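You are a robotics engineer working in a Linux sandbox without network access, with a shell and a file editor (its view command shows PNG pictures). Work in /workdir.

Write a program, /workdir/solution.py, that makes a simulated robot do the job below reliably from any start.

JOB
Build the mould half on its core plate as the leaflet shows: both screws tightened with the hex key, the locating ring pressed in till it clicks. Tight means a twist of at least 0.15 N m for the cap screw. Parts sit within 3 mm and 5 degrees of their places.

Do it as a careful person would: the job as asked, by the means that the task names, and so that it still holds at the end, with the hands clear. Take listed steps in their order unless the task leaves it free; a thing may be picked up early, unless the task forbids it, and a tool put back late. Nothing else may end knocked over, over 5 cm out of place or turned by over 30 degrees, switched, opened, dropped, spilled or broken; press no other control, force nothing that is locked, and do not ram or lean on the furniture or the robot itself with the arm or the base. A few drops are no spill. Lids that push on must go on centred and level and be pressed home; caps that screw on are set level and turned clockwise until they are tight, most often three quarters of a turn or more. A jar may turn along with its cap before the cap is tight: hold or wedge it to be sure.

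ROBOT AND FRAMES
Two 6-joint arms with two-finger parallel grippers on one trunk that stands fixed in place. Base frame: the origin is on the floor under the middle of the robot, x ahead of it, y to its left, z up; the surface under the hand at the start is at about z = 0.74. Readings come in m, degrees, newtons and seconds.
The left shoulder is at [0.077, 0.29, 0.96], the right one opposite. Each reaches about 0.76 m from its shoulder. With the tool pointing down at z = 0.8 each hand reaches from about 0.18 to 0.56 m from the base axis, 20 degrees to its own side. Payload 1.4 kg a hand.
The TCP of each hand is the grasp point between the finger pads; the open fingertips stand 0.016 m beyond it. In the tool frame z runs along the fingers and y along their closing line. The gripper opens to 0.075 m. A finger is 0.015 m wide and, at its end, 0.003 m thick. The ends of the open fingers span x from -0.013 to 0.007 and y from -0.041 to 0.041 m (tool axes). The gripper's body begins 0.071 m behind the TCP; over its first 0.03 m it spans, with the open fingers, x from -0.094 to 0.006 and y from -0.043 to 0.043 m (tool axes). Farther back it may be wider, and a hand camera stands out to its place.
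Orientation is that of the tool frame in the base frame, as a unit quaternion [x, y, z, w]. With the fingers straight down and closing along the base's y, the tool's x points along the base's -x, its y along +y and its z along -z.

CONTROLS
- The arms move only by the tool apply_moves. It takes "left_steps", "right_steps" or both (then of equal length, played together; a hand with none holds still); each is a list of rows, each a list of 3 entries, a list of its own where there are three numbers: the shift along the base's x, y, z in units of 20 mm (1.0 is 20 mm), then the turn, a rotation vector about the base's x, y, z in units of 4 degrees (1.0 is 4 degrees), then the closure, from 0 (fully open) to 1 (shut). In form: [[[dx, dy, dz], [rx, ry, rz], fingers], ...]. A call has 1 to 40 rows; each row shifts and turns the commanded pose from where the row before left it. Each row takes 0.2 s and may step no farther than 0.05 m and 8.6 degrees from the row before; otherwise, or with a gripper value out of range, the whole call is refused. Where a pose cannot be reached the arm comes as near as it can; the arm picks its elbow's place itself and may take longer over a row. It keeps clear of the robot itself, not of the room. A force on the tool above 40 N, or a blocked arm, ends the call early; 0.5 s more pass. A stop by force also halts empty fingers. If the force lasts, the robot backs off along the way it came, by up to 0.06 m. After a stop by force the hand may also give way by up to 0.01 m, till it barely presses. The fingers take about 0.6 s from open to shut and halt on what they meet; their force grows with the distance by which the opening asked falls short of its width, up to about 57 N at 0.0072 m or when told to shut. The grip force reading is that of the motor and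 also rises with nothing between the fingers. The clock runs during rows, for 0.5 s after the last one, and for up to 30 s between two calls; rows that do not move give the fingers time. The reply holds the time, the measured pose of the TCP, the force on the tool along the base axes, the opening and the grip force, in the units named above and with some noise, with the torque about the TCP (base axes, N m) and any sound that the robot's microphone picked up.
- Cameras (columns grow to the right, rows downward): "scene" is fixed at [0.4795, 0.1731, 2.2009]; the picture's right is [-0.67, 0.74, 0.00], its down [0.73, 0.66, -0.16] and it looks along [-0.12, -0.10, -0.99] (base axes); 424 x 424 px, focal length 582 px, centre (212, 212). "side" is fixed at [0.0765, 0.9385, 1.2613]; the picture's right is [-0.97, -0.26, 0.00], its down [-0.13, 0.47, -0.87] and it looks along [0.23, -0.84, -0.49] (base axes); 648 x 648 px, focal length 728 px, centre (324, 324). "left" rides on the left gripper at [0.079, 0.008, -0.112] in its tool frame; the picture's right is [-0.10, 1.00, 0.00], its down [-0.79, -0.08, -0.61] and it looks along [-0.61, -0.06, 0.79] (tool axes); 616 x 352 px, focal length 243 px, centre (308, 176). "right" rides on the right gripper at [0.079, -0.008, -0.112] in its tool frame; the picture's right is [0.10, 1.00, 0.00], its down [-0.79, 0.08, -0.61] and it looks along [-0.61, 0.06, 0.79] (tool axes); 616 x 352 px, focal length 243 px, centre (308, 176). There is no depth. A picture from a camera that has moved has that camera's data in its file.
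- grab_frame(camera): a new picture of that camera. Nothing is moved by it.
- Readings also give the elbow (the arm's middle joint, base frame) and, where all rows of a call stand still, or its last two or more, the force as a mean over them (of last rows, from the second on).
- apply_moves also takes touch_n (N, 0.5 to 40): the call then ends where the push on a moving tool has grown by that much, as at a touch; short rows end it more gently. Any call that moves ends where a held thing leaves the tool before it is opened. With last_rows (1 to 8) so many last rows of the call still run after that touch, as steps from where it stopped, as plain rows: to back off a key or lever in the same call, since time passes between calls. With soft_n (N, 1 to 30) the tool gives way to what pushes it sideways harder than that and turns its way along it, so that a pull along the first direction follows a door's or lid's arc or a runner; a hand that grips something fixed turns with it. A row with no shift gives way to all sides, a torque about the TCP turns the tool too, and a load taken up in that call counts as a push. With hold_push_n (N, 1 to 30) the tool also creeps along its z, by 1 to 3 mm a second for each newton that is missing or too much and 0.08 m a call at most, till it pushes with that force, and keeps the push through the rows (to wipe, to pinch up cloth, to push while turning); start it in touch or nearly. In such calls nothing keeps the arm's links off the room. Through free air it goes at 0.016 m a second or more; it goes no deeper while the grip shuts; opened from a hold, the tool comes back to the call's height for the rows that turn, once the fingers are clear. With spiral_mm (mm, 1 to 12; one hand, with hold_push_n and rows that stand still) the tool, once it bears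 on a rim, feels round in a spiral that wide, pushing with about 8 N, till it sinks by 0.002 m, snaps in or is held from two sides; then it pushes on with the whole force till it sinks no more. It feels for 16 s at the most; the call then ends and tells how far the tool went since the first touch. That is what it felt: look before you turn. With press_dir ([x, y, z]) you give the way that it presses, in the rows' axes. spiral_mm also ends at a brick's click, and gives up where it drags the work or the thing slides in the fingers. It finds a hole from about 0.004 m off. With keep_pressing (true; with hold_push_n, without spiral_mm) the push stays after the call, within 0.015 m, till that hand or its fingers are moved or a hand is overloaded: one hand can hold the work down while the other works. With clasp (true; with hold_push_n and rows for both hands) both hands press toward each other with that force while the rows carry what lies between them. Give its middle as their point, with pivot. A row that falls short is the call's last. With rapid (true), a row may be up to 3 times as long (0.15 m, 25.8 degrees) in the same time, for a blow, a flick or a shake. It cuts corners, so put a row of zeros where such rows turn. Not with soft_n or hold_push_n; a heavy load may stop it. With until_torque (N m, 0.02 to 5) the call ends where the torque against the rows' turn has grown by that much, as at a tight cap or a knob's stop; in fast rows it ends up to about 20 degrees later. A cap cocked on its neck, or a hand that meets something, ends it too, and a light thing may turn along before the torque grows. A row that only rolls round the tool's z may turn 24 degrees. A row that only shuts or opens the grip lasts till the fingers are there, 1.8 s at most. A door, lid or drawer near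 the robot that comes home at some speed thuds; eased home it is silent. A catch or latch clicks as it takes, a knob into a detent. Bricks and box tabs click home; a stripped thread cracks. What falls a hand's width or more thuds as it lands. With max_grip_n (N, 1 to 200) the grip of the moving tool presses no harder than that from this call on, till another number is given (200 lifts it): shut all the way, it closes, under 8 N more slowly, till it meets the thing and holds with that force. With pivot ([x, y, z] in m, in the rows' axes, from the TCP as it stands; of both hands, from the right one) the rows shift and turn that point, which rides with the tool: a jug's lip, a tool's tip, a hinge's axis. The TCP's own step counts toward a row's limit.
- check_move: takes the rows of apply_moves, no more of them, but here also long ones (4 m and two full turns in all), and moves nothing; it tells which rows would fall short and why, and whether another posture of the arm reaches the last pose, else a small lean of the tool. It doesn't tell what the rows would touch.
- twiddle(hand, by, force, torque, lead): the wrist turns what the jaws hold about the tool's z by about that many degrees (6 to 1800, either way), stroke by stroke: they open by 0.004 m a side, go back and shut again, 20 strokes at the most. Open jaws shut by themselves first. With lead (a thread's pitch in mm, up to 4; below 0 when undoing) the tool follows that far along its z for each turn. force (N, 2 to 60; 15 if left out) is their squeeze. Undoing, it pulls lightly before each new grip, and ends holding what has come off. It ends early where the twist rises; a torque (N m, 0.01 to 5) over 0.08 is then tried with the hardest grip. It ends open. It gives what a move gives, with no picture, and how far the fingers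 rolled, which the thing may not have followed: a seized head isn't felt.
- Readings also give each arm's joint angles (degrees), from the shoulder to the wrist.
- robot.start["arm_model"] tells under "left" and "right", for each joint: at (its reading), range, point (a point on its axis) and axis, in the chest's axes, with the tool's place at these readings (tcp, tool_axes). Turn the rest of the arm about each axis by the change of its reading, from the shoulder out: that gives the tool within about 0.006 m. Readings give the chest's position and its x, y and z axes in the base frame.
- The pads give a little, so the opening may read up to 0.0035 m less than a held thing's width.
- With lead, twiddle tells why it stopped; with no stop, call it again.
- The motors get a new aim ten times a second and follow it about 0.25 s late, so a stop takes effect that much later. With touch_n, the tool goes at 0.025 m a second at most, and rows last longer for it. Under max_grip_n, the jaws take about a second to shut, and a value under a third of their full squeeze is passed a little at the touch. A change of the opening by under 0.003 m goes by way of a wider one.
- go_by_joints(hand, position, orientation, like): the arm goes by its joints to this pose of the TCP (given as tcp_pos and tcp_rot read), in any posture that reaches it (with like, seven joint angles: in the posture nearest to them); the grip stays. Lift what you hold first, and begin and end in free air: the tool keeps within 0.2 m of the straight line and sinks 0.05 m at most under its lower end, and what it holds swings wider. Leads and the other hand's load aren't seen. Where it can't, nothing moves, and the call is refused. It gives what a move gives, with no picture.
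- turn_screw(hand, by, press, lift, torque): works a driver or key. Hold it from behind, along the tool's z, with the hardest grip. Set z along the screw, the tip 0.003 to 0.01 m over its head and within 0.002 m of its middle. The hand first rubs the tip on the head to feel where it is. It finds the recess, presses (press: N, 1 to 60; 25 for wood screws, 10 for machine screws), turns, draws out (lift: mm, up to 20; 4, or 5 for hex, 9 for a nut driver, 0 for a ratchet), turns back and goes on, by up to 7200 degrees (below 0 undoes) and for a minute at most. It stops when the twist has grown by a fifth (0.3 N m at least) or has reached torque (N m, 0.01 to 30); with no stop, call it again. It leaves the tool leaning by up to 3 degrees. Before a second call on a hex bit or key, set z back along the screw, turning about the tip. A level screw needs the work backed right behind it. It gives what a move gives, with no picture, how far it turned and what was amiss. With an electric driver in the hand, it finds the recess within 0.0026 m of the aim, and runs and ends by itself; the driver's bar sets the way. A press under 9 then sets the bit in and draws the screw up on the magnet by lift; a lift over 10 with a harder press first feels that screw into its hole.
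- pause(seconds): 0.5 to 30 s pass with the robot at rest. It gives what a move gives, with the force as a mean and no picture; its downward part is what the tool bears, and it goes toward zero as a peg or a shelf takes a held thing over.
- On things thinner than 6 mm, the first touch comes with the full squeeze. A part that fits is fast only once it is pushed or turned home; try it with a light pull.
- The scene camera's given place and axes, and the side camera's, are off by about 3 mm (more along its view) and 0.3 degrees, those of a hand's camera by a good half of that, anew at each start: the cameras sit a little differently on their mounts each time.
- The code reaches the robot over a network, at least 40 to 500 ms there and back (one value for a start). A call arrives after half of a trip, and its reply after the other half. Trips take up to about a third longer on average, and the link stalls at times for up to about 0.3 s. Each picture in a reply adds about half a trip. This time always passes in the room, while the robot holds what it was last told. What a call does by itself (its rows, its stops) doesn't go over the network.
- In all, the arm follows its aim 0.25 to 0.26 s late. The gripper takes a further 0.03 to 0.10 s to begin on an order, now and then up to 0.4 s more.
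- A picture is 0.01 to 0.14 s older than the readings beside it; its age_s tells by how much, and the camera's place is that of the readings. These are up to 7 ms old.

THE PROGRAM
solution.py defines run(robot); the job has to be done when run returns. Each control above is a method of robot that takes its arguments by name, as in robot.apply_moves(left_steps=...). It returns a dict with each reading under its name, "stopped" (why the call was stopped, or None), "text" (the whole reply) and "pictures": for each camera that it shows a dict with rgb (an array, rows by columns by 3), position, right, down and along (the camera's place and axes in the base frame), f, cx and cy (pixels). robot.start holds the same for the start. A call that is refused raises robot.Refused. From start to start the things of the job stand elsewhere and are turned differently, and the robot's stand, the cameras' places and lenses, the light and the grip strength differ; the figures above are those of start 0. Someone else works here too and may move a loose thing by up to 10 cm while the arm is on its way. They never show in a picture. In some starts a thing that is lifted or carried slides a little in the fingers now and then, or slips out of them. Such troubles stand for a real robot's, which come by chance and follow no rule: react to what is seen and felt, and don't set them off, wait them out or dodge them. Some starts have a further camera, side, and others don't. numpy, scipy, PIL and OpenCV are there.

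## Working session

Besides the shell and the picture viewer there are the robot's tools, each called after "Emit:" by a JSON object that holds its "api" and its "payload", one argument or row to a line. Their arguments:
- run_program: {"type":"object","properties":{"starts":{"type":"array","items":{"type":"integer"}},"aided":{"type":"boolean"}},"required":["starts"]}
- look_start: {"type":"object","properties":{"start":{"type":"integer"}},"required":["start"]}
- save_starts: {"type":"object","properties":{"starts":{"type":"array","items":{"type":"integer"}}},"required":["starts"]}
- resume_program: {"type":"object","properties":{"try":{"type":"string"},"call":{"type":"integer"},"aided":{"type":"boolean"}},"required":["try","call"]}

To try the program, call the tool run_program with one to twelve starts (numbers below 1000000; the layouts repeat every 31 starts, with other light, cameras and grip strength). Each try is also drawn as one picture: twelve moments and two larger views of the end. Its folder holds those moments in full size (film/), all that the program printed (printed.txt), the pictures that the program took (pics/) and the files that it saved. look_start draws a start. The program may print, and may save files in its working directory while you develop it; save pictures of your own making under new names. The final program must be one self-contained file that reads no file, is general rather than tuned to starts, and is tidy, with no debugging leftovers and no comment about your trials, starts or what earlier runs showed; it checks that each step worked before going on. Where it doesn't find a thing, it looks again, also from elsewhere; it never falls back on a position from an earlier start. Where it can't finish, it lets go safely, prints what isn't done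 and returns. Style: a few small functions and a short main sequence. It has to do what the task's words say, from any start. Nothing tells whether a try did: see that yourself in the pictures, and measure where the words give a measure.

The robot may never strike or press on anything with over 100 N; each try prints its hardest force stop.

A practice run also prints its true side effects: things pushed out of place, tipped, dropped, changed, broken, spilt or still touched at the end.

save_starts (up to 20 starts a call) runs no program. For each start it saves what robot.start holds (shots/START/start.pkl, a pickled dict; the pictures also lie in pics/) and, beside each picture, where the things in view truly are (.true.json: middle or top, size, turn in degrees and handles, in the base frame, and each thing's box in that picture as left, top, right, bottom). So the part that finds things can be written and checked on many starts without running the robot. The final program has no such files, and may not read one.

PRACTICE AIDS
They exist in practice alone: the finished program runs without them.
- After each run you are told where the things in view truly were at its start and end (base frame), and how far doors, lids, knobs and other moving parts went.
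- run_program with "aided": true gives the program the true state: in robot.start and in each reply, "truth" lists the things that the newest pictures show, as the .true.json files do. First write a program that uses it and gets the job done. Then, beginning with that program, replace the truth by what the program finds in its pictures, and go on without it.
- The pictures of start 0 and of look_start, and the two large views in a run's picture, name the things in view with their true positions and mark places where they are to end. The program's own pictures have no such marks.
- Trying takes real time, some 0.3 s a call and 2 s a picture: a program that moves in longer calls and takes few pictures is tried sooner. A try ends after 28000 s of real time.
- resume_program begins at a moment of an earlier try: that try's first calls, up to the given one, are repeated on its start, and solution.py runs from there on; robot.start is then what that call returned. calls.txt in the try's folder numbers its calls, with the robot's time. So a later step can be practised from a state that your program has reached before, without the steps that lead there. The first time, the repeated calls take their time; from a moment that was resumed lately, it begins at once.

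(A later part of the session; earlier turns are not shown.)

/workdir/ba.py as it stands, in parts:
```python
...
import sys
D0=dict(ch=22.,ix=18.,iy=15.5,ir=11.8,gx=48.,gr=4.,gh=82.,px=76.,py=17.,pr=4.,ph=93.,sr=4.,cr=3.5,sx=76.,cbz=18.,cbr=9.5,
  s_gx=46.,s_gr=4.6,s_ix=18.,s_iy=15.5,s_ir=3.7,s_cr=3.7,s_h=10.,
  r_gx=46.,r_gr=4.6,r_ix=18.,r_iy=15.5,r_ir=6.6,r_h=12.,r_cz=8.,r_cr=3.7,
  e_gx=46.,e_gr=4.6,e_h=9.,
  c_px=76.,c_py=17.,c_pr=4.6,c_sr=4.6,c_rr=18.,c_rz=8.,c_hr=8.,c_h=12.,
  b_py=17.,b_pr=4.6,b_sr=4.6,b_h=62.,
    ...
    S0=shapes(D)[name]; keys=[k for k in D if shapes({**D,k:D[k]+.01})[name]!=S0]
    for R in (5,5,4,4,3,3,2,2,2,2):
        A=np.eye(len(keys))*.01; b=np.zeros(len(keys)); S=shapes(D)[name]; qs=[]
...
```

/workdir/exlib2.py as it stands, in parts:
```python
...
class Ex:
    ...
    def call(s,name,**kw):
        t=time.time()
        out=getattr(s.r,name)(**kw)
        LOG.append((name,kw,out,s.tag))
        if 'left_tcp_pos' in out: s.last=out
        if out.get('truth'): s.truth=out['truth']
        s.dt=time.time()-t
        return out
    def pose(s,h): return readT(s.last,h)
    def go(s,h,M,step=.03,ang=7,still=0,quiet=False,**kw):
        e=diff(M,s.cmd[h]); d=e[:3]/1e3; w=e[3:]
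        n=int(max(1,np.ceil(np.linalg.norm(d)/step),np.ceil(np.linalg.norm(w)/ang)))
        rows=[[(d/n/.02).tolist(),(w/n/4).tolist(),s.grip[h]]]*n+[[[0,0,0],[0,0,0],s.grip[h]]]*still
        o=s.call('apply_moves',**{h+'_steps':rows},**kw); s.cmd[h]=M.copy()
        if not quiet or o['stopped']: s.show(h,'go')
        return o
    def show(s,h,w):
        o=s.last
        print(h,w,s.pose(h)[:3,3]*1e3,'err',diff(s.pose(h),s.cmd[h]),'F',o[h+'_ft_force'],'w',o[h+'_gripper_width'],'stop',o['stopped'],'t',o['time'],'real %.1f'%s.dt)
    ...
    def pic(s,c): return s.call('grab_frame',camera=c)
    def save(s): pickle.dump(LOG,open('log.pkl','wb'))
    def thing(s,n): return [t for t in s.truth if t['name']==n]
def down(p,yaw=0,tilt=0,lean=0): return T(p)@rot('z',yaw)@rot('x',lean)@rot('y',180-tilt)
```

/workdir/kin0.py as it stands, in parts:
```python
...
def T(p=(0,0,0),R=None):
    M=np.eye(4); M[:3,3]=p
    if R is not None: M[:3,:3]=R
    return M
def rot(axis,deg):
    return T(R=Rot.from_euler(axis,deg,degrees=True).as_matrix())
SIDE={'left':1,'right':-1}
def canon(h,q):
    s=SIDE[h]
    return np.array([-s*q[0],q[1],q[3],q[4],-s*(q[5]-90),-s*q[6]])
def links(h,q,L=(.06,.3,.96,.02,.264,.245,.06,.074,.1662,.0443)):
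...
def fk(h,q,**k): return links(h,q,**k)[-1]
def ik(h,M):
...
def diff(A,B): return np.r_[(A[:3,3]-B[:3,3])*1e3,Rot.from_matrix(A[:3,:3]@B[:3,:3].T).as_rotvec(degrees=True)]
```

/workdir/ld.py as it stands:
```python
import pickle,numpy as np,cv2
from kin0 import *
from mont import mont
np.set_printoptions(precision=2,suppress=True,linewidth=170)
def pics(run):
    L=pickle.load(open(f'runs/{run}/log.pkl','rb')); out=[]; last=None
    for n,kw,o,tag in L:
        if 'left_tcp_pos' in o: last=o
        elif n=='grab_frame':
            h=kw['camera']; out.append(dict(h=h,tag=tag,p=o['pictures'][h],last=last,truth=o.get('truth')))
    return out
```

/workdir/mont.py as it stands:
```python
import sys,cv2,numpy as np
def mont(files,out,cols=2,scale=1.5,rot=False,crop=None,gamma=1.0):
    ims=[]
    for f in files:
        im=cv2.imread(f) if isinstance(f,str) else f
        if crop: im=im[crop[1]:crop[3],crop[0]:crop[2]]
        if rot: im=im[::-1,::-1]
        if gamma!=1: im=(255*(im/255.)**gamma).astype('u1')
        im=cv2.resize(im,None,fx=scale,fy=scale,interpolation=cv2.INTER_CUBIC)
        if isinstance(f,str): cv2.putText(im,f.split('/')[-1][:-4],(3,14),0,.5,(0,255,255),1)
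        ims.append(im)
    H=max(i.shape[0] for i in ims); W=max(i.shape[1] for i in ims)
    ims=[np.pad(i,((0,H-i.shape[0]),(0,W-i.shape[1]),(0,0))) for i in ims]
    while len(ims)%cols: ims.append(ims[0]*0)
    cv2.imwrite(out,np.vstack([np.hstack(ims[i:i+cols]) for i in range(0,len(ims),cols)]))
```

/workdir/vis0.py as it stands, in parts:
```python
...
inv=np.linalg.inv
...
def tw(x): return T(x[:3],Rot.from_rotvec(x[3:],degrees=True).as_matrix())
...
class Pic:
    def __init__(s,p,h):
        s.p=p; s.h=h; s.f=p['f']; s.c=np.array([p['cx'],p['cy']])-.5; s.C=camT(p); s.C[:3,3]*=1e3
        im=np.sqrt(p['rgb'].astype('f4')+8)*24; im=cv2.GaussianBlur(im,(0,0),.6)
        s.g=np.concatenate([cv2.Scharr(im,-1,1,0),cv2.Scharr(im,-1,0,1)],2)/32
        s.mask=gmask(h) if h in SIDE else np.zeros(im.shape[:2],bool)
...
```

View /workdir/v/a.png

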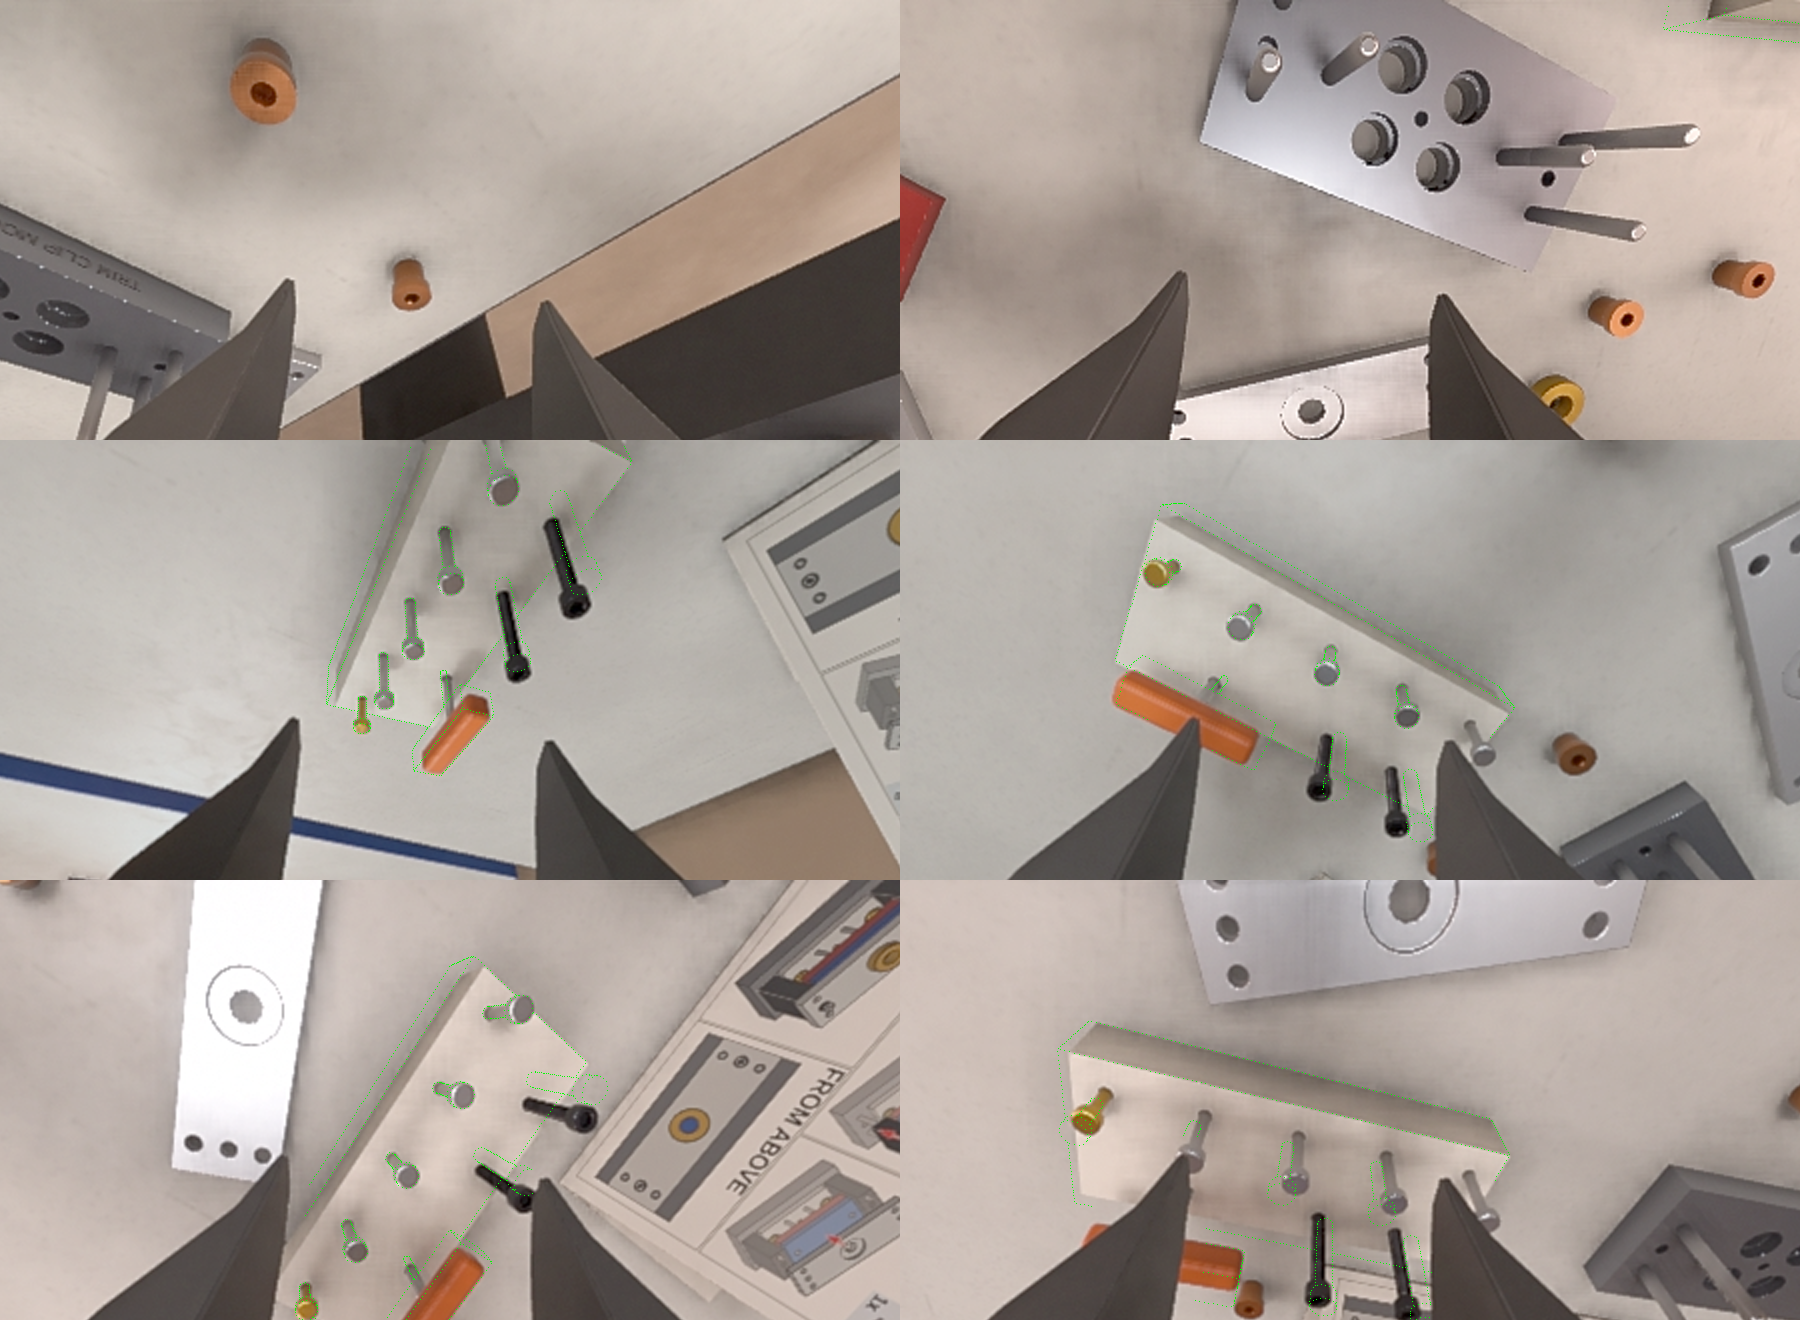

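```bash
cd /workdir; sed -i "s|im=np.sqrt(p\['rgb'\].astype('f4')+8)\*24; im=cv2.GaussianBlur(im,(0,0),.6)|import os; gam=float(os.environ.get('GAM',1)); im=(128/gam*(p['rgb']/128.)**gam).astype('f4'); im=cv2.GaussianBlur(im,(0,0),.5)|" vis0.py
sed -i "s/ch=22.,ix=18.,iy=15.5,ir=11.8,gx=48.,gr=4.,gh=82.,px=76.,py=17./ch=24.,ix=17.,iy=16.,ir=11.3,gx=46.,gr=4.,gh=83.,px=74.,py=18./; s/cr=3.5,sx=76./cr=3.3,sx=74./; s/_ix=18./_ix=17./g; s/_iy=15.5/_iy=16./g; s/_py=17./_py=18./g; s/c_px=76./c_px=74./; s/for R in (5,5,4,4,3,3,2,2,2,2)/for R in (3,3,2,2,2,2)/; s/c_rr=18./c_rr=19./; s/c_hr=8./c_hr=8.2/" ba.py
(GAM=1 python3 ba.py "core plate" "support plate" "pin retainer" "ejector plate" "clamp plate" "spacer block" > o1) & GAM=1.5 python3 ba.py  "support plate" "pin retainer" "ejector plate" "clamp plate" "spacer block"; wait; echo; cat o1
cat > t3.py <<'E'
from ld import *; from vis0 import *
from scipy.optimize import least_squares
V=pickle.load(open('corefits.pkl','rb'))
MOUNT={h:T((.0792,.008*s,-.1123))@rot('z',90+5.6*s)@rot('x',-37.7) for h,s in SIDE.items()}
def grav(h,q):
    A=links(h,q); pts=[(1.5,(A[1][:3,3]+A[2][:3,3])/2,1),(1.,(A[2][:3,3]+A[3][:3,3])/2,2),(.47,(A[3][:3,3]+A[4][:3,3])/2,3),(.4,A[4][:3,3],4),(.7,(A[5]@[0,0,.07,1])[:3],5)]
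    ax=[2,1,1,1,0,2]
    return np.array([sum(np.cross(p-A[j][:3,3],[0,0,-9.81*m])@A[j][:3,ax[j]] for m,p,k in pts if k>=j) for j in range(6)])
for r in ('005_start13','005_start4','005_start5','005_start0'):
  for h in SIDE:
    Q=[];Cs=[];G=[]
    for v in V:
        if v[0]==r and v[1]==h and v[6]>.7:
            C=v[2].copy(); C[:3,3]/=1e3; Q.append(ik(h,C@inv(MOUNT[h]))[0]); C=v[4]@inv(v[3]); C[:3,3]/=1e3; Cs.append(C); G.append(grav(h,Q[-1])); W=T(v[4][:3,3]/1e3)
    def res(x,full=False):
        B=W@tw(np.r_[x[18:21]/1e3,0,0,x[21]])@inv(W)
        e=np.array([diff(fk(h,q+x[:6]+x[6:12]*g)@MOUNT[h]@tw(x[12:18]*[.001,.001,.001,1,1,1])@T((0,-.04,.18)),B@C@T((0,-.04,.18))) for q,C,g in zip(Q,Cs,G)])
        if full: return e
        return np.r_[(e/[.5,.5,.5,.2,.2,.2]).ravel(),x[:6]/5,x[6:12]/1,x[12:15]/2,x[15:18]/.2,x[18:22]/[.3,.3,.1,.3]]
    s=least_squares(res,np.zeros(22)); x=s.x
    print(r,h,len(Q),'off',x[:6],'sag',x[6:12],'cam',x[12:18],'\n    rms',res(x,True).std(0))
print(np.array(G))
E
python3 t3.py
```

```text
support plate 12
[0.77 0.86 0.92 0.98] {'s_gx': 45.92, 's_gr': 4.02, 's_ix': 16.96, 's_iy': 15.92, 's_ir': 3.2, 's_cr': 3.2, 's_h': 10.49}
pin retainer 12
[0.8  0.89 0.94 0.98] {'r_gx': 46.09, 'r_gr': 4.24, 'r_ix': 17.04, 'r_iy': 16.03, 'r_ir': 6.52, 'r_h': 10.75}
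ejector plate 12
[0.73 0.92 0.93 0.99] {'e_gx': 46.24, 'e_gr': 4.44, 'e_h': 7.67}
clamp plate 12
[0.78 0.83 0.89 0.99] {'c_px': 74.44, 'c_py': 18.2, 'c_pr': 4.69, 'c_sr': 4.69, 'c_rr': 19.14, 'c_rz': 8.0, 'c_hr': 8.2, 'c_h': 11.78}
spacer block 12
[0.74 0.84 0.88 0.93] {'b_py': 18.1, 'b_pr': 4.11, 'b_sr': 4.12, 'b_h': 62.46}

core plate 96
[0.75 0.82 0.84 0.94] {'ch': 23.73, 'ix': 17.02, 'iy': 16.03, 'ir': 11.04, 'gx': 46.09, 'gr': 3.91, 'gh': 82.77, 'px': 74.08, 'py': 18.0, 'pr': 3.83, 'ph': 92.66, 'sr': 3.59, 'cr': 2.91, 'sx': 74.09}
support plate 12
[0.78 0.86 0.93 0.98] {'s_gx': 45.87, 's_gr': 3.92, 's_ix': 16.94, 's_iy': 15.89, 's_ir': 3.09, 's_cr': 3.1, 's_h': 10.55}
pin retainer 12
[0.84 0.88 0.92 0.98] {'r_gx': 46.15, 'r_gr': 4.17, 'r_ix': 17.05, 'r_iy': 15.99, 'r_ir': 6.55, 'r_h': 10.34}
ejector plate 12
[0.73 0.92 0.94 0.99] {'e_gx': 46.24, 'e_gr': 4.31, 'e_h': 7.49}
clamp plate 12
[0.8  0.84 0.89 0.99] {'c_px': 74.46, 'c_py': 18.18, 'c_pr': 4.63, 'c_sr': 4.62, 'c_rr': 19.15, 'c_rz': 8.0, 'c_hr': 8.2, 'c_h': 11.72}
spacer block 12
[0.82 0.89 0.91 0.95] {'b_py': 18.15, 'b_pr': 3.97, 'b_sr': 3.97, 'b_h': 62.82}
005_start13 left 12 off [ 0.19  3.51 -1.73  3.26 -2.01 -0.01] sag [-0.   -0.15 -0.21  1.56 -1.54 -0.  ] cam [0.8  0.25 2.55 0.1  0.09 0.05] 
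    rms [0.76 0.71 0.34 0.25 0.22 0.11]
005_start13 right 12 off [ 0.79 -0.54  0.8  -1.1   1.07 -0.66] sag [-0.    0.05 -0.06  0.71 -0.14  0.  ] cam [-0.77 -0.91 -0.99  0.01  0.02  0.04] 
    rms [0.5  0.43 0.81 0.14 0.13 0.1 ]
005_start4 left 12 off [-0.44 -1.24  3.14 -0.92 -0.71 -0.3 ] sag [-0.    0.07 -0.47  0.98  0.13 -0.  ] cam [2.52 1.43 1.46 0.12 0.09 0.  ] 
    rms [0.57 0.69 0.58 0.1  0.08 0.14]
005_start4 right 12 off [-1.06 -0.62  2.87 -0.67 -1.55  4.77] sag [-0.    0.04 -0.32  0.66  0.32 -0.  ] cam [ 1.21  0.51  0.78 -0.07 -0.05 -0.06] 
    rms [0.61 0.46 0.63 0.06 0.09 0.1 ]
005_start5 left 12 off [-0.49 -2.59  6.35 -2.   -1.25 -4.63] sag [ 0.    0.11 -0.78  0.82  0.92 -0.  ] cam [ 1.62 -0.88 -0.14  0.02 -0.01 -0.06] 
    rms [0.63 0.69 0.99 0.09 0.11 0.18]
005_start5 right 12 off [ 2.07 -1.35  1.56 -2.76  3.8  -1.86] sag [-0.    0.06 -0.05  0.35  0.16  0.  ] cam [-1.18 -0.09 -2.5   0.02 -0.16 -0.09] 
    rms [0.62 0.62 0.45 0.16 0.17 0.1 ]
005_start0 left 12 off [ 0.33 -2.45  4.06 -1.58  0.7  -0.99] sag [-0.    0.1  -0.39  0.55  0.62  0.  ] cam [ 0.2  -1.26  0.56  0.01  0.05  0.03] 
    rms [0.31 0.71 0.7  0.14 0.12 0.15]
005_start0 right 12 off [ 1.   -2.46  5.72 -3.11  0.63 -2.34] sag [-0.    0.09 -0.41 -1.98  1.66  0.  ] cam [ 0.82  0.07 -0.32 -0.35  0.06  0.02] 
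    rms [0.63 1.11 0.59 0.24 0.17 0.14]
[[ 0.   12.66  5.27  0.24  0.07 -0.  ]
 [ 0.   11.81  5.52  0.43 -0.03  0.  ]
 [ 0.   11.73  5.49  0.37 -0.09  0.  ]
 [ 0.   10.49  5.46  0.34 -0.11 -0.  ]
 [ 0.   12.59  5.28  0.2  -0.14  0.  ]
 [ 0.   11.76  5.43  0.31 -0.   -0.  ]
 [ 0.   11.27  5.53  0.42  0.07 -0.  ]
 [ 0.    8.88  5.5   0.46 -0.07  0.  ]
 [ 0.   11.89  5.51  0.39  0.05  0.  ]
 [ 0.   11.7   5.55  0.43  0.04  0.  ]
 [ 0.   11.42  5.58  0.46  0.07 -0.  ]
 [ 0.   12.78  5.32  0.3  -0.02 -0.  ]]
```

```bash
cd /workdir; cat kin0.py exlib2.py > solution.py; cat >> solution.py <<'E'
import sys
def path(e,h,Ms,**kw):
    rows=[]
    for M in Ms:
        d=diff(M,e.cmd[h]); rows.append([(d[:3]/20).tolist(),(d[3:]/4).tolist(),e.grip[h]]); e.cmd[h]=M
    return e.call('apply_moves',**{h+'_steps':rows},**kw)
def run(robot):
    sys.stdout=open('out.txt','w')
    e=Ex(robot); rng=np.random.default_rng(1)
    home={h:down((.25,.45*SIDE[h],.96),30*SIDE[h]) for h in SIDE}
    try:
        for h in SIDE: e.go(h,home[h])
        h='left'; M=down((.42,.1,.88),-30,10); e.go(h,M); q0=ik(h,M)[0]
        e.tag='loop'
        for a in list(range(1,9))+list(range(7,-9,-1))+list(range(-7,1)):
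            q=q0+a*.1*np.array([1,1,-1,2,2,2]); o=path(e,h,[fk(h,q)]*2); print('loop',a,ik(h,e.pose(h))[0]-q0,canon(h,o[h+'_joint angles'])-q0,o[h+'_ft_force'],o[h+'_moment'])
        for amp,n in ((0,0),(.6,8),(1.,12),(.6,16)):
          for k in range(5):
            path(e,h,[fk(h,q0+rng.normal(size=6)*1.)]*3+[fk(h,q0+(-1)**i*amp*(1-i/n)*np.array([1,1,-1,1.5,1.5,1.5])) for i in range(n)]+[M,M]); e.show(h,f'dither {amp} {n}')
        for k in range(4):
            path(e,h,[fk(h,q0+rng.normal(size=6)*1.)]*3+[T((0,0,z/1e3))@M for z in (15,15,12,9,6,4,2,1,0,0)]); e.show(h,f'above')
        for k in range(4):
            path(e,h,[T((0,0,-k/500-z/1e3))@M for z in (1,2,2)]); e.show(h,f'on')
        e.tag='fingers'
        e.go('right',down((.33,-.06,.98),75,25))
        for yaw,g in ((0,0),(0,1),(-45,1),(-90,1),(-90,.5),(-90,0),(0,0),(70,0)):
            e.grip['left']=g; e.go('left',down((.38,.10,.9),yaw,0),still=4); e.pic('right'); e.pic('left')
            if 'side' in robot.start['pictures']: e.pic('side')
        e.go('right',home['right']); e.tag='push'
        t=e.thing('core plate')[0]; W=T(t['centre'][:2]+[.74])@rot('z',t['yaw'])
        if W[1,0]<0: W=W@rot('z',180)
        if abs(W[1,0])>.7:
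            e.grip[h]=1; yaw=np.degrees(np.arctan2(W[1,0],W[0,0]))-90
            e.go(h,down((W@[.105,0,.15,1])[:3],yaw),still=3); e.go(h,down((W@[.105,0,.032,1])[:3],yaw),step=.01); e.pic(h)
            for x in range(100,55,-5): e.go(h,down((W@[x/1e3,0,.032,1])[:3],yaw),step=.003,still=2)
            e.pic(h); e.go(h,down((W@[.105,0,.04,1])[:3],yaw)); e.go(h,down((W@[.105,0,.15,1])[:3],yaw))
    finally: e.save(); sys.stdout.flush()
E
```

```text
(no output)
```

Emit:
{"api": "run_program", "payload": {
  "starts": [4,1],
  "aided": true
}}

```text
start 4: the program ran to its end; ended at 196 s after 112 calls; force stops 0; side effects: none; picture: runs/006_start4/film.png
truly, at the start (base frame, m): core plate middle [0.414, 0.01, 0.787], turned -110.0 degrees; support plate middle [0.262, 0.319, 0.745], turned 95.0 degrees; pin retainer middle [0.385, 0.289, 0.746], turned 57.0 degrees; ejector plate middle [0.541, 0.335, 0.744], turned 164.0 degrees; clamp plate middle [0.258, 0.057, 0.746], turned -80.0 degrees; core insert middle [0.311, -0.127, 0.751], turned -83.0 degrees; ejector pin middle [0.482, -0.166, 0.78], turned -90.0 degrees; core insert middle [0.331, -0.212, 0.751], turned 108.0 degrees; ejector pin middle [0.482, -0.211, 0.78], turned -90.0 degrees; core insert middle [0.393, -0.31, 0.751], turned -105.0 degrees; ejector pin middle [0.482, -0.256, 0.78], turned -90.0 degrees; core insert middle [0.411, -0.362, 0.751], turned 135.0 degrees; ejector pin middle [0.482, -0.301, 0.78], turned -90.0 degrees; sprue puller middle [0.482, -0.346, 0.774], turned -90.0 degrees; return spring middle [0.27, 0.413, 0.753], turned 30.0 degrees; spacer block middle [0.552, 0.141, 0.771], turned -120.0 degrees
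truly, at the end (base frame, m): core plate middle [0.414, 0.009, 0.787], turned -110.0 degrees; support plate middle [0.262, 0.319, 0.745], turned 95.0 degrees; pin retainer middle [0.385, 0.289, 0.746], turned 57.0 degrees; ejector plate middle [0.541, 0.335, 0.744], turned 164.0 degrees; clamp plate middle [0.258, 0.057, 0.746], turned -80.0 degrees; core insert middle [0.311, -0.127, 0.751], turned -83.0 degrees; ejector pin middle [0.482, -0.166, 0.78], turned -90.0 degrees; core insert middle [0.331, -0.212, 0.751], turned 108.0 degrees; ejector pin middle [0.482, -0.211, 0.78], turned -90.0 degrees; core insert middle [0.393, -0.31, 0.751], turned -105.0 degrees; ejector pin middle [0.482, -0.256, 0.78], turned -90.0 degrees; core insert middle [0.411, -0.362, 0.751], turned 135.0 degrees; ejector pin middle [0.482, -0.301, 0.78], turned -90.0 degrees; sprue puller middle [0.482, -0.346, 0.774], turned -90.0 degrees; return spring middle [0.27, 0.413, 0.753], turned 30.0 degrees; spacer block middle [0.552, 0.141, 0.771], turned -120.0 degrees

start 1: the program ran to its end; ended at 186 s after 112 calls; force stops 0; side effects: none; picture: runs/006_start1/film.png
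truly, at the start (base frame, m): core plate middle [0.468, -0.01, 0.787], turned 109.0 degrees; support plate middle [0.274, 0.244, 0.745], turned -67.0 degrees; pin retainer middle [0.403, 0.23, 0.746], turned 143.0 degrees; ejector plate middle [0.582, 0.244, 0.744], turned 120.0 degrees; clamp plate middle [0.295, -0.085, 0.746], turned -49.0 degrees; core insert middle [0.311, -0.418, 0.751], turned -143.0 degrees; ejector pin middle [0.44, -0.257, 0.78], turned -85.0 degrees; core insert middle [0.311, -0.317, 0.751], turned 169.0 degrees; ejector pin middle [0.444, -0.302, 0.78], turned -85.0 degrees; core insert middle [0.409, -0.187, 0.751], turned -61.0 degrees; ejector pin middle [0.448, -0.347, 0.78], turned -85.0 degrees; core insert middle [0.235, -0.464, 0.751], turned 112.0 degrees; ejector pin middle [0.452, -0.391, 0.78], turned -85.0 degrees; sprue puller middle [0.456, -0.436, 0.774], turned -85.0 degrees; return spring middle [0.236, 0.39, 0.753], turned -102.0 degrees; spacer block middle [0.378, 0.453, 0.771], turned 158.0 degrees
truly, at the end (base frame, m): core plate middle [0.468, -0.01, 0.787], turned 109.0 degrees; support plate middle [0.274, 0.244, 0.745], turned -67.0 degrees; pin retainer middle [0.403, 0.23, 0.746], turned 143.0 degrees; ejector plate middle [0.582, 0.244, 0.744], turned 120.0 degrees; clamp plate middle [0.295, -0.085, 0.746], turned -49.0 degrees; core insert middle [0.311, -0.418, 0.751], turned -143.0 degrees; ejector pin middle [0.44, -0.257, 0.78], turned -85.0 degrees; core insert middle [0.311, -0.317, 0.751], turned 169.0 degrees; ejector pin middle [0.444, -0.302, 0.78], turned -85.0 degrees; core insert middle [0.409, -0.187, 0.751], turned -61.0 degrees; ejector pin middle [0.448, -0.347, 0.78], turned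 -85.0 degrees; core insert middle [0.235, -0.464, 0.751], turned 112.0 degrees; ejector pin middle [0.452, -0.391, 0.78], turned -85.0 degrees; sprue puller middle [0.456, -0.436, 0.774], turned -85.0 degrees; return spring middle [0.236, 0.39, 0.753], turned -102.0 degrees; spacer block middle [0.378, 0.453, 0.771], turned 158.0 degrees
```

```bash
cd /workdir; cat runs/006_start4/out.txt | sed 's/stop None.*//' | cut -c1-150; grep -E "dither|above|on " runs/006_start1/out.txt | sed 's/w 0.07.*//; s/\[[^]]*\] err//'
```

```text
left go [251.1 450.9 960.3] err [ 1.1   0.9   0.3  -0.    0.   -0.34] F [3.2, 1.8, 1.9] w 0.0749 
right go [ 249.8 -451.1  958.4] err [-0.2  -1.1  -1.6   0.06  0.22 -0.02] F [-1.3, 2.3, -1.1] w 0.0749 
left go [418.3 100.  880.1] err [-1.7   0.    0.1  -0.08  0.18  0.8 ] F [-4.7, 3.1, -0.9] w 0.0749 
loop 1 [ 0.03 -0.3   0.38 -0.1   0.11 -0.68] [-0.01 -0.37  0.48 -0.11  0.04 -0.7 ] [-0.5, 0.0, 0.2] [0.01, 0.0, 0.04]
loop 2 [ 0.01 -0.2   0.24  0.21  0.    0.04] [-0.01 -0.37  0.48  0.09  0.04  0.  ] [-1.4, 0.7, -0.1] [-0.01, 0.0, 0.04]
loop 3 [ 0.18 -0.19  0.22  0.24  0.53  0.49] [ 0.19 -0.37  0.48  0.09  0.44  0.4 ] [-1.1, -0.2, -0.3] [0.0, 0.02, 0.01]
loop 4 [ 0.24 -0.15  0.2   0.55  0.61  0.44] [ 0.19 -0.17  0.28  0.59  0.64  0.4 ] [-1.9, 0.0, 0.2] [0.0, -0.02, 0.02]
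loop 5 [ 0.28 -0.13  0.17  0.56  0.62  0.48] [ 0.29 -0.17  0.28  0.59  0.64  0.4 ] [-1.7, 0.0, 0.6] [-0.04, -0.01, 0.02]
loop 6 [ 0.34  0.1  -0.17  1.12  0.76  0.86] [ 0.39  0.03 -0.12  1.09  0.84  0.9 ] [-1.4, 1.1, -0.2] [0.02, -0.03, -0.02]
loop 7 [ 0.38  0.1  -0.17  1.11  0.78  1.04] [ 0.39  0.03 -0.02  1.09  0.84  1.  ] [0.0, 0.4, -0.7] [-0.04, -0.01, 0.02]
loop 8 [ 0.56  0.22 -0.23  1.41  1.37  1.4 ] [ 0.59  0.13 -0.12  1.39  1.44  1.4 ] [0.9, -1.9, 0.5] [-0.01, 0.01, 0.02]
loop 7 [ 0.63  0.27 -0.28  1.41  1.39  1.47] [ 0.59  0.23 -0.12  1.29  1.34  1.4 ] [0.2, 0.8, -0.5] [0.01, 0.01, -0.01]
loop 6 [ 0.61  0.42 -0.51  1.48  1.37  1.35] [ 0.59  0.23 -0.22  1.29  1.34  1.3 ] [-0.7, -0.5, 0.4] [0.01, 0.01, -0.01]
loop 5 [ 0.49  0.38 -0.46  1.33  0.94  0.89] [ 0.49  0.23 -0.22  1.19  0.94  0.9 ] [0.4, 0.2, 0.0] [-0.02, 0.01, -0.03]
loop 4 [ 0.5   0.4  -0.48  1.32  0.94  0.9 ] [ 0.49  0.23 -0.22  1.19  0.94  0.9 ] [-0.3, 0.2, 0.1] [-0.01, 0.03, -0.02]
loop 3 [0.37 0.18 0.31 0.31 0.83 0.92] [0.39 0.13 0.28 0.39 0.84 0.9 ] [0.3, -1.4, -0.5] [-0.02, 0.05, -0.03]
loop 2 [0.43 0.13 0.32 0.15 0.63 0.51] [0.39 0.03 0.38 0.19 0.64 0.6 ] [-3.1, 1.3, -0.1] [-0.02, -0.01, 0.0]
loop 1 [0.31 0.09 0.3  0.09 0.6  0.51] [0.29 0.03 0.38 0.19 0.64 0.5 ] [-0.8, 0.4, 0.1] [0.0, 0.0, -0.04]
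loop 0 [ 0.28  0.02  0.39 -0.12  0.4   0.13] [ 0.29  0.03  0.38 -0.01  0.44  0.1 ] [1.2, -1.5, -0.2] [0.0, 0.0, -0.07]
loop -1 [ 0.28  0.02  0.39 -0.12  0.4   0.13] [ 0.29  0.03  0.38 -0.01  0.44  0.1 ] [0.1, 1.4, -0.7] [-0.06, 0.04, -0.02]
loop -2 [-0.12  0.07  0.29 -0.38 -0.33 -0.07] [-0.11  0.03  0.38 -0.41 -0.26  0.  ] [1.0, -0.3, 0.3] [0.0, 0.01, -0.05]
loop -3 [-0.18 -0.02  0.2  -0.39 -0.53 -0.47] [-0.21 -0.17  0.38 -0.51 -0.56 -0.5 ] [1.0, 0.8, 0.4] [0.01, -0.01, -0.04]
loop -4 [-0.19 -0.14  0.36 -0.54 -0.56 -0.48] [-0.21 -0.17  0.38 -0.51 -0.56 -0.4 ] [1.8, -0.4, -0.6] [0.02, 0.01, -0.03]
loop -5 [-0.3  -0.17  0.41 -0.75 -0.79 -1.04] [-0.31 -0.17  0.38 -0.71 -0.76 -1.  ] [3.2, -1.7, -0.3] [0.02, 0.01, -0.01]
loop -6 [-0.37 -0.13  0.24 -0.59 -0.91 -0.96] [-0.41 -0.27  0.38 -0.71 -0.96 -1.  ] [-0.3, -0.1, -0.5] [-0.03, 0.03, 0.03]
loop -7 [-0.54 -0.14  0.2  -0.7  -1.25 -1.46] [-0.51 -0.27  0.38 -0.81 -1.26 -1.4 ] [1.4, -0.9, 0.0] [0.03, 0.04, 0.04]
loop -8 [-0.59 -0.23  0.31 -0.8  -1.4  -1.49] [-0.61 -0.27  0.38 -0.81 -1.36 -1.5 ] [0.3, -0.2, -0.5] [0.03, -0.01, -0.02]
loop -7 [-0.55 -0.31  0.37 -0.92 -1.31 -1.46] [-0.61 -0.37  0.48 -1.01 -1.36 -1.5 ] [1.5, -0.2, 0.5] [-0.02, 0.02, -0.01]
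loop -6 [-0.45 -0.62  1.04 -1.43 -1.2  -1.23] [-0.51 -0.67  1.08 -1.41 -1.16 -1.2 ] [2.4, -1.4, -0.7] [0.01, 0.0, 0.02]
loop -5 [-0.45 -0.54  0.66 -0.87 -1.25 -1.26] [-0.51 -0.67  0.88 -1.01 -1.26 -1.3 ] [0.7, 0.3, -0.1] [0.03, 0.03, 0.02]
loop -4 [-0.56 -0.56  0.62 -0.79 -0.87 -0.93] [-0.51 -0.57  0.68 -0.81 -0.86 -0.9 ] [0.7, 0.2, -0.8] [0.0, -0.02, 0.01]
loop -3 [-0.43 -0.58  0.64 -0.8  -0.85 -0.91] [-0.41 -0.57  0.68 -0.81 -0.86 -0.9 ] [-0.2, -0.1, 0.7] [0.03, 0.0, 0.01]
loop -2 [-0.25 -0.56  0.62 -0.77 -0.43 -0.41] [-0.21 -0.57  0.68 -0.81 -0.36 -0.4 ] [-0.4, -0.9, -0.4] [-0.03, 0.01, 0.01]
loop -1 [-0.23 -0.43  0.44 -0.3  -0.19 -0.3 ] [-0.21 -0.47  0.48 -0.31 -0.26 -0.4 ] [-1.1, -0.1, -0.6] [0.03, -0.01, -0.03]
loop 0 [-0.25 -0.4   0.38 -0.26 -0.31 -0.42] [-0.21 -0.47  0.58 -0.31 -0.26 -0.4 ] [-0.1, -0.8, -0.3] [0.01, 0.01, 0.01]
left dither 0 0 [419.  100.5 877.1] err [-1.    0.5  -2.9   0.12  0.23  0.11] F [3.8, -2.5, -0.1] w 0.0749 
left dither 0 0 [417.3 100.4 877. ] err [-2.7   0.4  -3.    0.35  0.52 -0.24] F [-1.5, 0.3, -0.3] w 0.0749 
left dither 0 0 [418.6  99.4 878.7] err [-1.4  -0.6  -1.3  -0.    0.14 -0.14] F [3.4, -2.3, 0.7] w 0.0749 
left dither 0 0 [418.7  99.3 880.4] err [-1.3  -0.7   0.4  -0.13  0.04 -0.4 ] F [-1.2, -0.6, 0.2] w 0.0749 
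left dither 0 0 [420.4  98.6 883.8] err [ 0.4  -1.4   3.8  -0.43 -0.58 -0.17] F [-0.4, 0.3, 1.0] w 0.0749 
left dither 0.6 8 [418.9 100.3 880.2] err [-1.1   0.3   0.2   0.08  0.13  0.23] F [0.2, -0.1, -0.4] w 0.0749 
left dither 0.6 8 [419.2  99.5 880.1] err [-0.8  -0.5   0.1   0.02 -0.22 -0.13] F [0.6, 0.2, 1.0] w 0.0749 
left dither 0.6 8 [419.2 100.2 879.5] err [-0.8   0.2  -0.5   0.06  0.01  0.12] F [0.3, 0.0, -0.2] w 0.0749 
left dither 0.6 8 [419.1 100.3 880.1] err [-0.9   0.3   0.1   0.2   0.09  0.13] F [-1.0, 0.7, 0.1] w 0.0749 
left dither 0.6 8 [419.3 100.5 880.6] err [-0.7   0.5   0.6   0.22 -0.28  0.11] F [0.2, -1.1, 0.7] w 0.0749 
left dither 1.0 12 [420.1 100.6 879.2] err [ 0.1   0.6  -0.8   0.13 -0.12  0.24] F [-0.2, -0.3, -0.2] w 0.0749 
left dither 1.0 12 [418.8 100.4 879.6] err [-1.2   0.4  -0.4   0.16 -0.01  0.24] F [-1.5, 0.2, 0.5] w 0.0749 
left dither 1.0 12 [420.  100.2 879.8] err [ 0.    0.2  -0.2   0.03 -0.11  0.09] F [0.0, 0.0, -0.3] w 0.0749 
left dither 1.0 12 [419.9 100.6 880.3] err [-0.1   0.6   0.3   0.06  0.    0.09] F [-1.1, 0.5, -0.2] w 0.0749 
left dither 1.0 12 [421.  100.  879.3] err [ 1.    0.   -0.7  -0.01 -0.2   0.23] F [0.6, -0.6, 0.5] w 0.0749 
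left dither 0.6 16 [420.7 100.3 879.5] err [ 0.7   0.3  -0.5   0.12 -0.25 -0.01] F [0.0, -0.2, 0.8] w 0.0749 
left dither 0.6 16 [421.3 100.  879.4] err [ 1.3   0.   -0.6   0.11 -0.25  0.1 ] F [0.7, 0.6, 0.7] w 0.0749 
left dither 0.6 16 [420.5  99.8 878.9] err [ 0.5  -0.2  -1.1   0.15 -0.01  0.35] F [-0.4, 0.2, 0.3] w 0.0749 
left dither 0.6 16 [421.  100.  879.3] err [ 1.    0.   -0.7   0.11 -0.25  0.1 ] F [0.2, 0.1, -0.1] w 0.0749 
left dither 0.6 16 [420.6 100.2 878.6] err [ 0.6   0.2  -1.4   0.27 -0.04  0.25] F [-0.6, -0.2, 0.5] w 0.0749 
left above [421.4  99.8 882.5] err [ 1.4  -0.2   2.5  -0.3  -0.36  0.33] F [0.5, 0.7, 0.6] w 0.0749 
left above [420.8  99.4 880.8] err [ 0.8  -0.6   0.8   0.24 -0.28 -0.11] F [-0.5, -0.4, -0.1] w 0.0749 
left above [420.7  99.1 882.6] err [ 0.7  -0.9   2.6   0.08 -0.36  0.11] F [0.4, -0.5, 1.2] w 0.0749 
left above [421.2  99.4 882.1] err [ 1.2  -0.6   2.1   0.08 -0.36  0.11] F [0.4, -0.3, -0.5] w 0.0749 
left on [421.5  99.8 880.5] err [ 1.5  -0.2   2.5   0.08 -0.36  0.11] F [0.0, 0.0, 0.3] w 0.0749 
left on [421.2  99.3 879.1] err [ 1.2  -0.7   3.1  -0.06 -0.44  0.1 ] F [-0.1, -0.2, -0.2] w 0.0749 
left on [421.2  99.5 877.9] err [ 1.2  -0.5   3.9  -0.06 -0.44  0.1 ] F [0.1, -0.4, 0.4] w 0.0749 
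left on [421.1  99.3 875.7] err [ 1.1  -0.7   3.7  -0.06 -0.44  0.1 ] F [-0.9, 0.4, 0.3] w 0.0749 
right go [331.  -62.5 979.6] err [ 1.   -2.5  -0.4  -0.17  0.08 -0.64] F [-2.3, -2.1, -0.7] w 0.0749 
left go [380.6 100.1 896.7] err [ 0.6   0.1  -3.3   0.46  0.11 -0.23] F [0.4, 0.1, -1.2] w 0.0749 
left go [380.1 100.2 897.6] err [ 0.1   0.2  -2.4   0.57  0.23  0.  ] F [-1.2, 0.4, -1.4] w 0.0003 
left go [380.8 101.2 898.1] err [ 0.8   1.2  -1.9   0.32 -0.13  0.48] F [1.2, -0.8, 0.3] w 0.0003 
left go [381.3 100.7 897.5] err [ 1.3   0.7  -2.5   0.4   0.08  0.4 ] F [1.7, -0.5, 0.2] w 0.0003 
left go [381.3 100.7 897.5] err [ 1.3   0.7  -2.5   0.41  0.08  0.32] F [1.4, -2.0, -0.3] w 0.038 
left go [381.2 100.7 897.6] err [ 1.2   0.7  -2.4   0.4   0.08  0.4 ] F [1.6, -1.0, 0.3] w 0.075 
left go [380.1  99.8 898.1] err [ 0.1  -0.2  -1.9   0.34  0.23 -0.46] F [0.9, 0.0, 0.5] w 0.075 
left go [380.1  99.7 897.9] err [ 0.1  -0.3  -2.1   0.38  0.26 -0.2 ] F [-0.6, 0.3, 0.8] w 0.075 
right go [ 249.5 -448.7  959.9] err [-0.5   1.3  -0.1   0.13 -0.39  0.2 ] F [-0.2, 0.4, -0.5] w 0.0749 
left go [451.3 110.1 890.8] err [ 1.39  1.43  0.8   0.15 -0.49  0.66] F [-2.8, 0.9, -0.6] w 0.0 
left go [452.6 109.1 776.1] err [ 2.69  0.43  4.1   0.05 -0.36  0.08] F [0.5, -0.2, 0.7] w 0.0 
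left go [451.2 106.6 775. ] err [ 3.    2.63  3.    0.07 -0.25  0.08] F [-0.5, 0.6, 1.3] w 0.0 
left go [450.2 104.3 775.1] err [ 3.71  5.03  3.1   0.07 -0.25  0.08] F [-1.0, 2.3, 0.8] w 0.0 
left go [449.9 104.2 775.3] err [ 5.12  9.63  3.3   0.5  -0.44  0.42] F [0.2, 2.2, 1.9] w 0.0 
left go [449.9 104.3 775.5] err [ 6.83 14.43  3.5   1.07 -0.54  0.66] F [1.4, 3.7, 2.4] w 0.0 
left go [449.5 104.8 775.5] err [ 8.14 19.62  3.5   1.86 -0.68  0.89] F [0.5, 5.5, 0.8] w 0.0 
left go [449.4 105.  775.8] err [ 9.75 24.52  3.8   2.42 -0.78  1.  ] F [0.5, 6.9, 1.7] w 0.0 
left go [449.1 105.4 776.4] err [11.16 29.62  4.4   3.33 -0.94  1.23] F [-0.2, 8.3, 2.0] w 0.0 
left go [449.  105.6 776.7] err [12.77 34.52  4.7   3.91 -0.92  1.34] F [0.7, 8.7, 2.1] w 0.0 
left go [449.4 104.9 777.2] err [14.88 38.52  5.2   4.55 -1.27  1.56] F [2.7, 8.8, 2.2] w 0.0 
left go [447.4 108.7 775.2] err [-2.51  0.03 -4.8   0.98  0.29 -0.28] F [3.8, -2.3, -0.3] w 0.0 
left go [448.8 110.4 883.7] err [-1.11  1.73 -6.3   0.8   0.56 -0.04] F [-1.2, 0.8, -1.8] w 0.0 
left dither 0 0  [-0.2  -0.7  -3.2  -0.24  0.2   0.06] F [0.3, 0.0, -0.4] 
left dither 0 0  [-2.4  -0.8  -2.8   0.18  0.33 -0.25] F [1.0, -0.7, -0.7] 
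left dither 0 0  [-1.7  -0.9  -1.3   0.08  0.35 -0.37] F [-0.3, -0.8, 0.0] 
left dither 0 0  [-2.6  -1.7  -0.8  -0.15  0.41 -0.39] F [-2.3, 2.1, 0.0] 
left dither 0 0  [-0.2  -2.4   4.1  -0.56 -0.67 -0.29] F [-1.0, 0.2, -0.1] 
left dither 0.6 8  [-0.1   0.5  -0.1  -0.19 -0.05  0.07] F [4.4, -2.6, 0.1] 
left dither 0.6 8  [-0.2  -0.7   0.4  -0.22 -0.16  0.08] F [0.8, -0.3, 0.2] 
left dither 0.6 8  [-0.9  -0.1  -0.2  -0.05  0.03  0.08] F [0.9, 0.5, -0.9] 
left dither 0.6 8  [-1.3   0.4  -2.1   0.05  0.36 -0.04] F [-1.2, 0.2, -1.1] 
left dither 0.6 8  [-0.7   0.2   0.   -0.06  0.05  0.22] F [-0.9, 1.2, -0.8] 
left dither 1.0 12  [-1.1   0.1  -0.7   0.15 -0.14 -0.01] F [-0.8, 0.4, -0.4] 
left dither 1.0 12  [-0.5  -0.2  -1.1  -0.05  0.03  0.08] F [-0.1, 0.5, -1.1] 
left dither 1.0 12  [-0.3   0.4  -0.7   0.07  0.   -0.02] F [-0.6, -0.1, -0.1] 
left dither 1.0 12  [-0.2  -0.2  -0.8  -0.05  0.03  0.08] F [-0.2, 0.4, -0.2] 
left dither 1.0 12  [ 0.3   0.4  -0.5   0.21  0.08 -0.01] F [-1.0, 1.0, -1.9] 
left dither 0.6 16  [ 0.3   0.   -1.3   0.18 -0.03 -0.01] F [-0.4, 0.2, -0.5] 
left dither 0.6 16  [ 0.7   0.1  -1.   -0.08 -0.08  0.08] F [-0.7, -0.2, 0.0] 
left dither 0.6 16  [ 0.7   0.2  -2.2   0.06  0.01  0.12] F [-1.1, 0.1, -0.8] 
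left dither 0.6 16  [ 0.5   0.3  -0.8   0.15 -0.14 -0.01] F [-0.5, -0.6, -1.4] 
left dither 0.6 16  [ 0.4  -0.1  -0.4  -0.04  0.03 -0.03] F [-0.5, 0.0, -0.2] 
left above  [ 1.3  -0.4   2.1  -0.3  -0.36  0.33] F [1.0, 0.3, 0.5] 
left above  [-0.7  -0.9  -0.3   0.08 -0.   -0.13] F [1.4, -0.8, 0.5] 
left above  [ 0.7  -1.4   1.3  -0.   -0.22  0.09] F [1.5, -1.3, 2.0] 
left above  [ 0.9  -1.    2.1  -0.04 -0.31  0.24] F [-0.3, 0.3, 0.9] 
left on  [ 1.   -1.4   2.1  -0.03 -0.33  0.1 ] F [0.4, -0.2, 1.0] 
left on  [ 0.7  -1.5   2.6  -0.   -0.22  0.09] F [0.1, 1.7, 0.7] 
left on  [ 0.7  -1.1   2.4  -0.03 -0.33  0.1 ] F [-0.6, 0.4, 0.9] 
left on  [ 0.9  -1.2   2.6  -0.03 -0.33  0.1 ] F [0.4, 0.3, -0.5] 
```

```bash
cd /workdir; grep "left go" runs/006_start1/out.txt | tail -12 | sed 's/stop None.*//'; python3 -c "
from ld import *
P=[p for p in pics('006_start4') if p['tag']=='fingers']
sel=[p['p']['rgb'][:,:,::-1].copy() for p in P if p['h']=='right']+[p['p']['rgb'][:,:,::-1].copy() for p in P if p['h']=='left'][3:5]
sel=[sel[i] for i in (0,1,3,5,8,9)]
mont(sel,'v/a.png',2,1.5,gamma=.6)
sel=[p['p']['rgb'][:,:,::-1].copy() for p in P if p['h']=='side']
mont([sel[i] for i in (0,1,2,3,5,7)],'v/b.png',3,2.4,gamma=.6,crop=(210,110,470,330))
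"
```

```text
left go [435.8  88.7 774.5] err [ 1.98 -0.58  2.5  -0.06 -0.36  0.23] F [-2.1, 1.5, 1.2] w 0.0 
left go [435.9  85.3 773.9] err [ 0.46  0.75  1.9  -0.08 -0.25 -0.11] F [-0.4, 1.6, 0.6] w 0.0 
left go [435.9  84.2 774.2] err [-1.17  4.38  2.2   0.26  0.51  0.  ] F [-2.9, 2.7, 0.9] w 0.0 
left go [435.6  84.5 774.8] err [-3.1   9.4   2.8   0.87  1.07  0.  ] F [-2.7, 3.8, 1.7] w 0.0 
left go [434.7  85.1 775.5] err [-5.63 14.73  3.5   1.88  1.94  0.  ] F [-1.1, 3.5, 2.4] w 0.0 
left go [433.8  85.5 776. ] err [-8.15 19.86  4.    2.69  2.66  0.  ] F [-3.2, 6.6, 2.1] w 0.0 
left go [432.9  85.8 776.4] err [-10.68  24.89   4.4    3.62   3.4    0.02] F [-3.7, 8.3, 2.7] w 0.0 
left go [432.2  86.5 777.1] err [-13.01  30.31   5.1    4.52   4.24   0.02] F [-3.9, 9.0, 2.9] w 0.0 
left go [431.5  87.  778. ] err [-15.34  35.54   6.     5.35   4.85  -0.08] F [-3.7, 9.4, 3.1] w 0.0 
left go [431.4  87.1 778.5] err [-17.07  40.37   6.5    6.29   5.47   0.04] F [-3.7, 10.9, 3.2] w 0.0 
left go [431.5  87.9 776.6] err [-2.32 -1.38 -3.4   1.02  0.17 -0.36] F [4.4, -2.7, -0.6] w 0.0 
left go [433.6  90.7 884.5] err [-0.22  1.42 -5.5   0.9   0.15 -0.11] F [-5.1, 3.0, -1.6] w 0.0 
```

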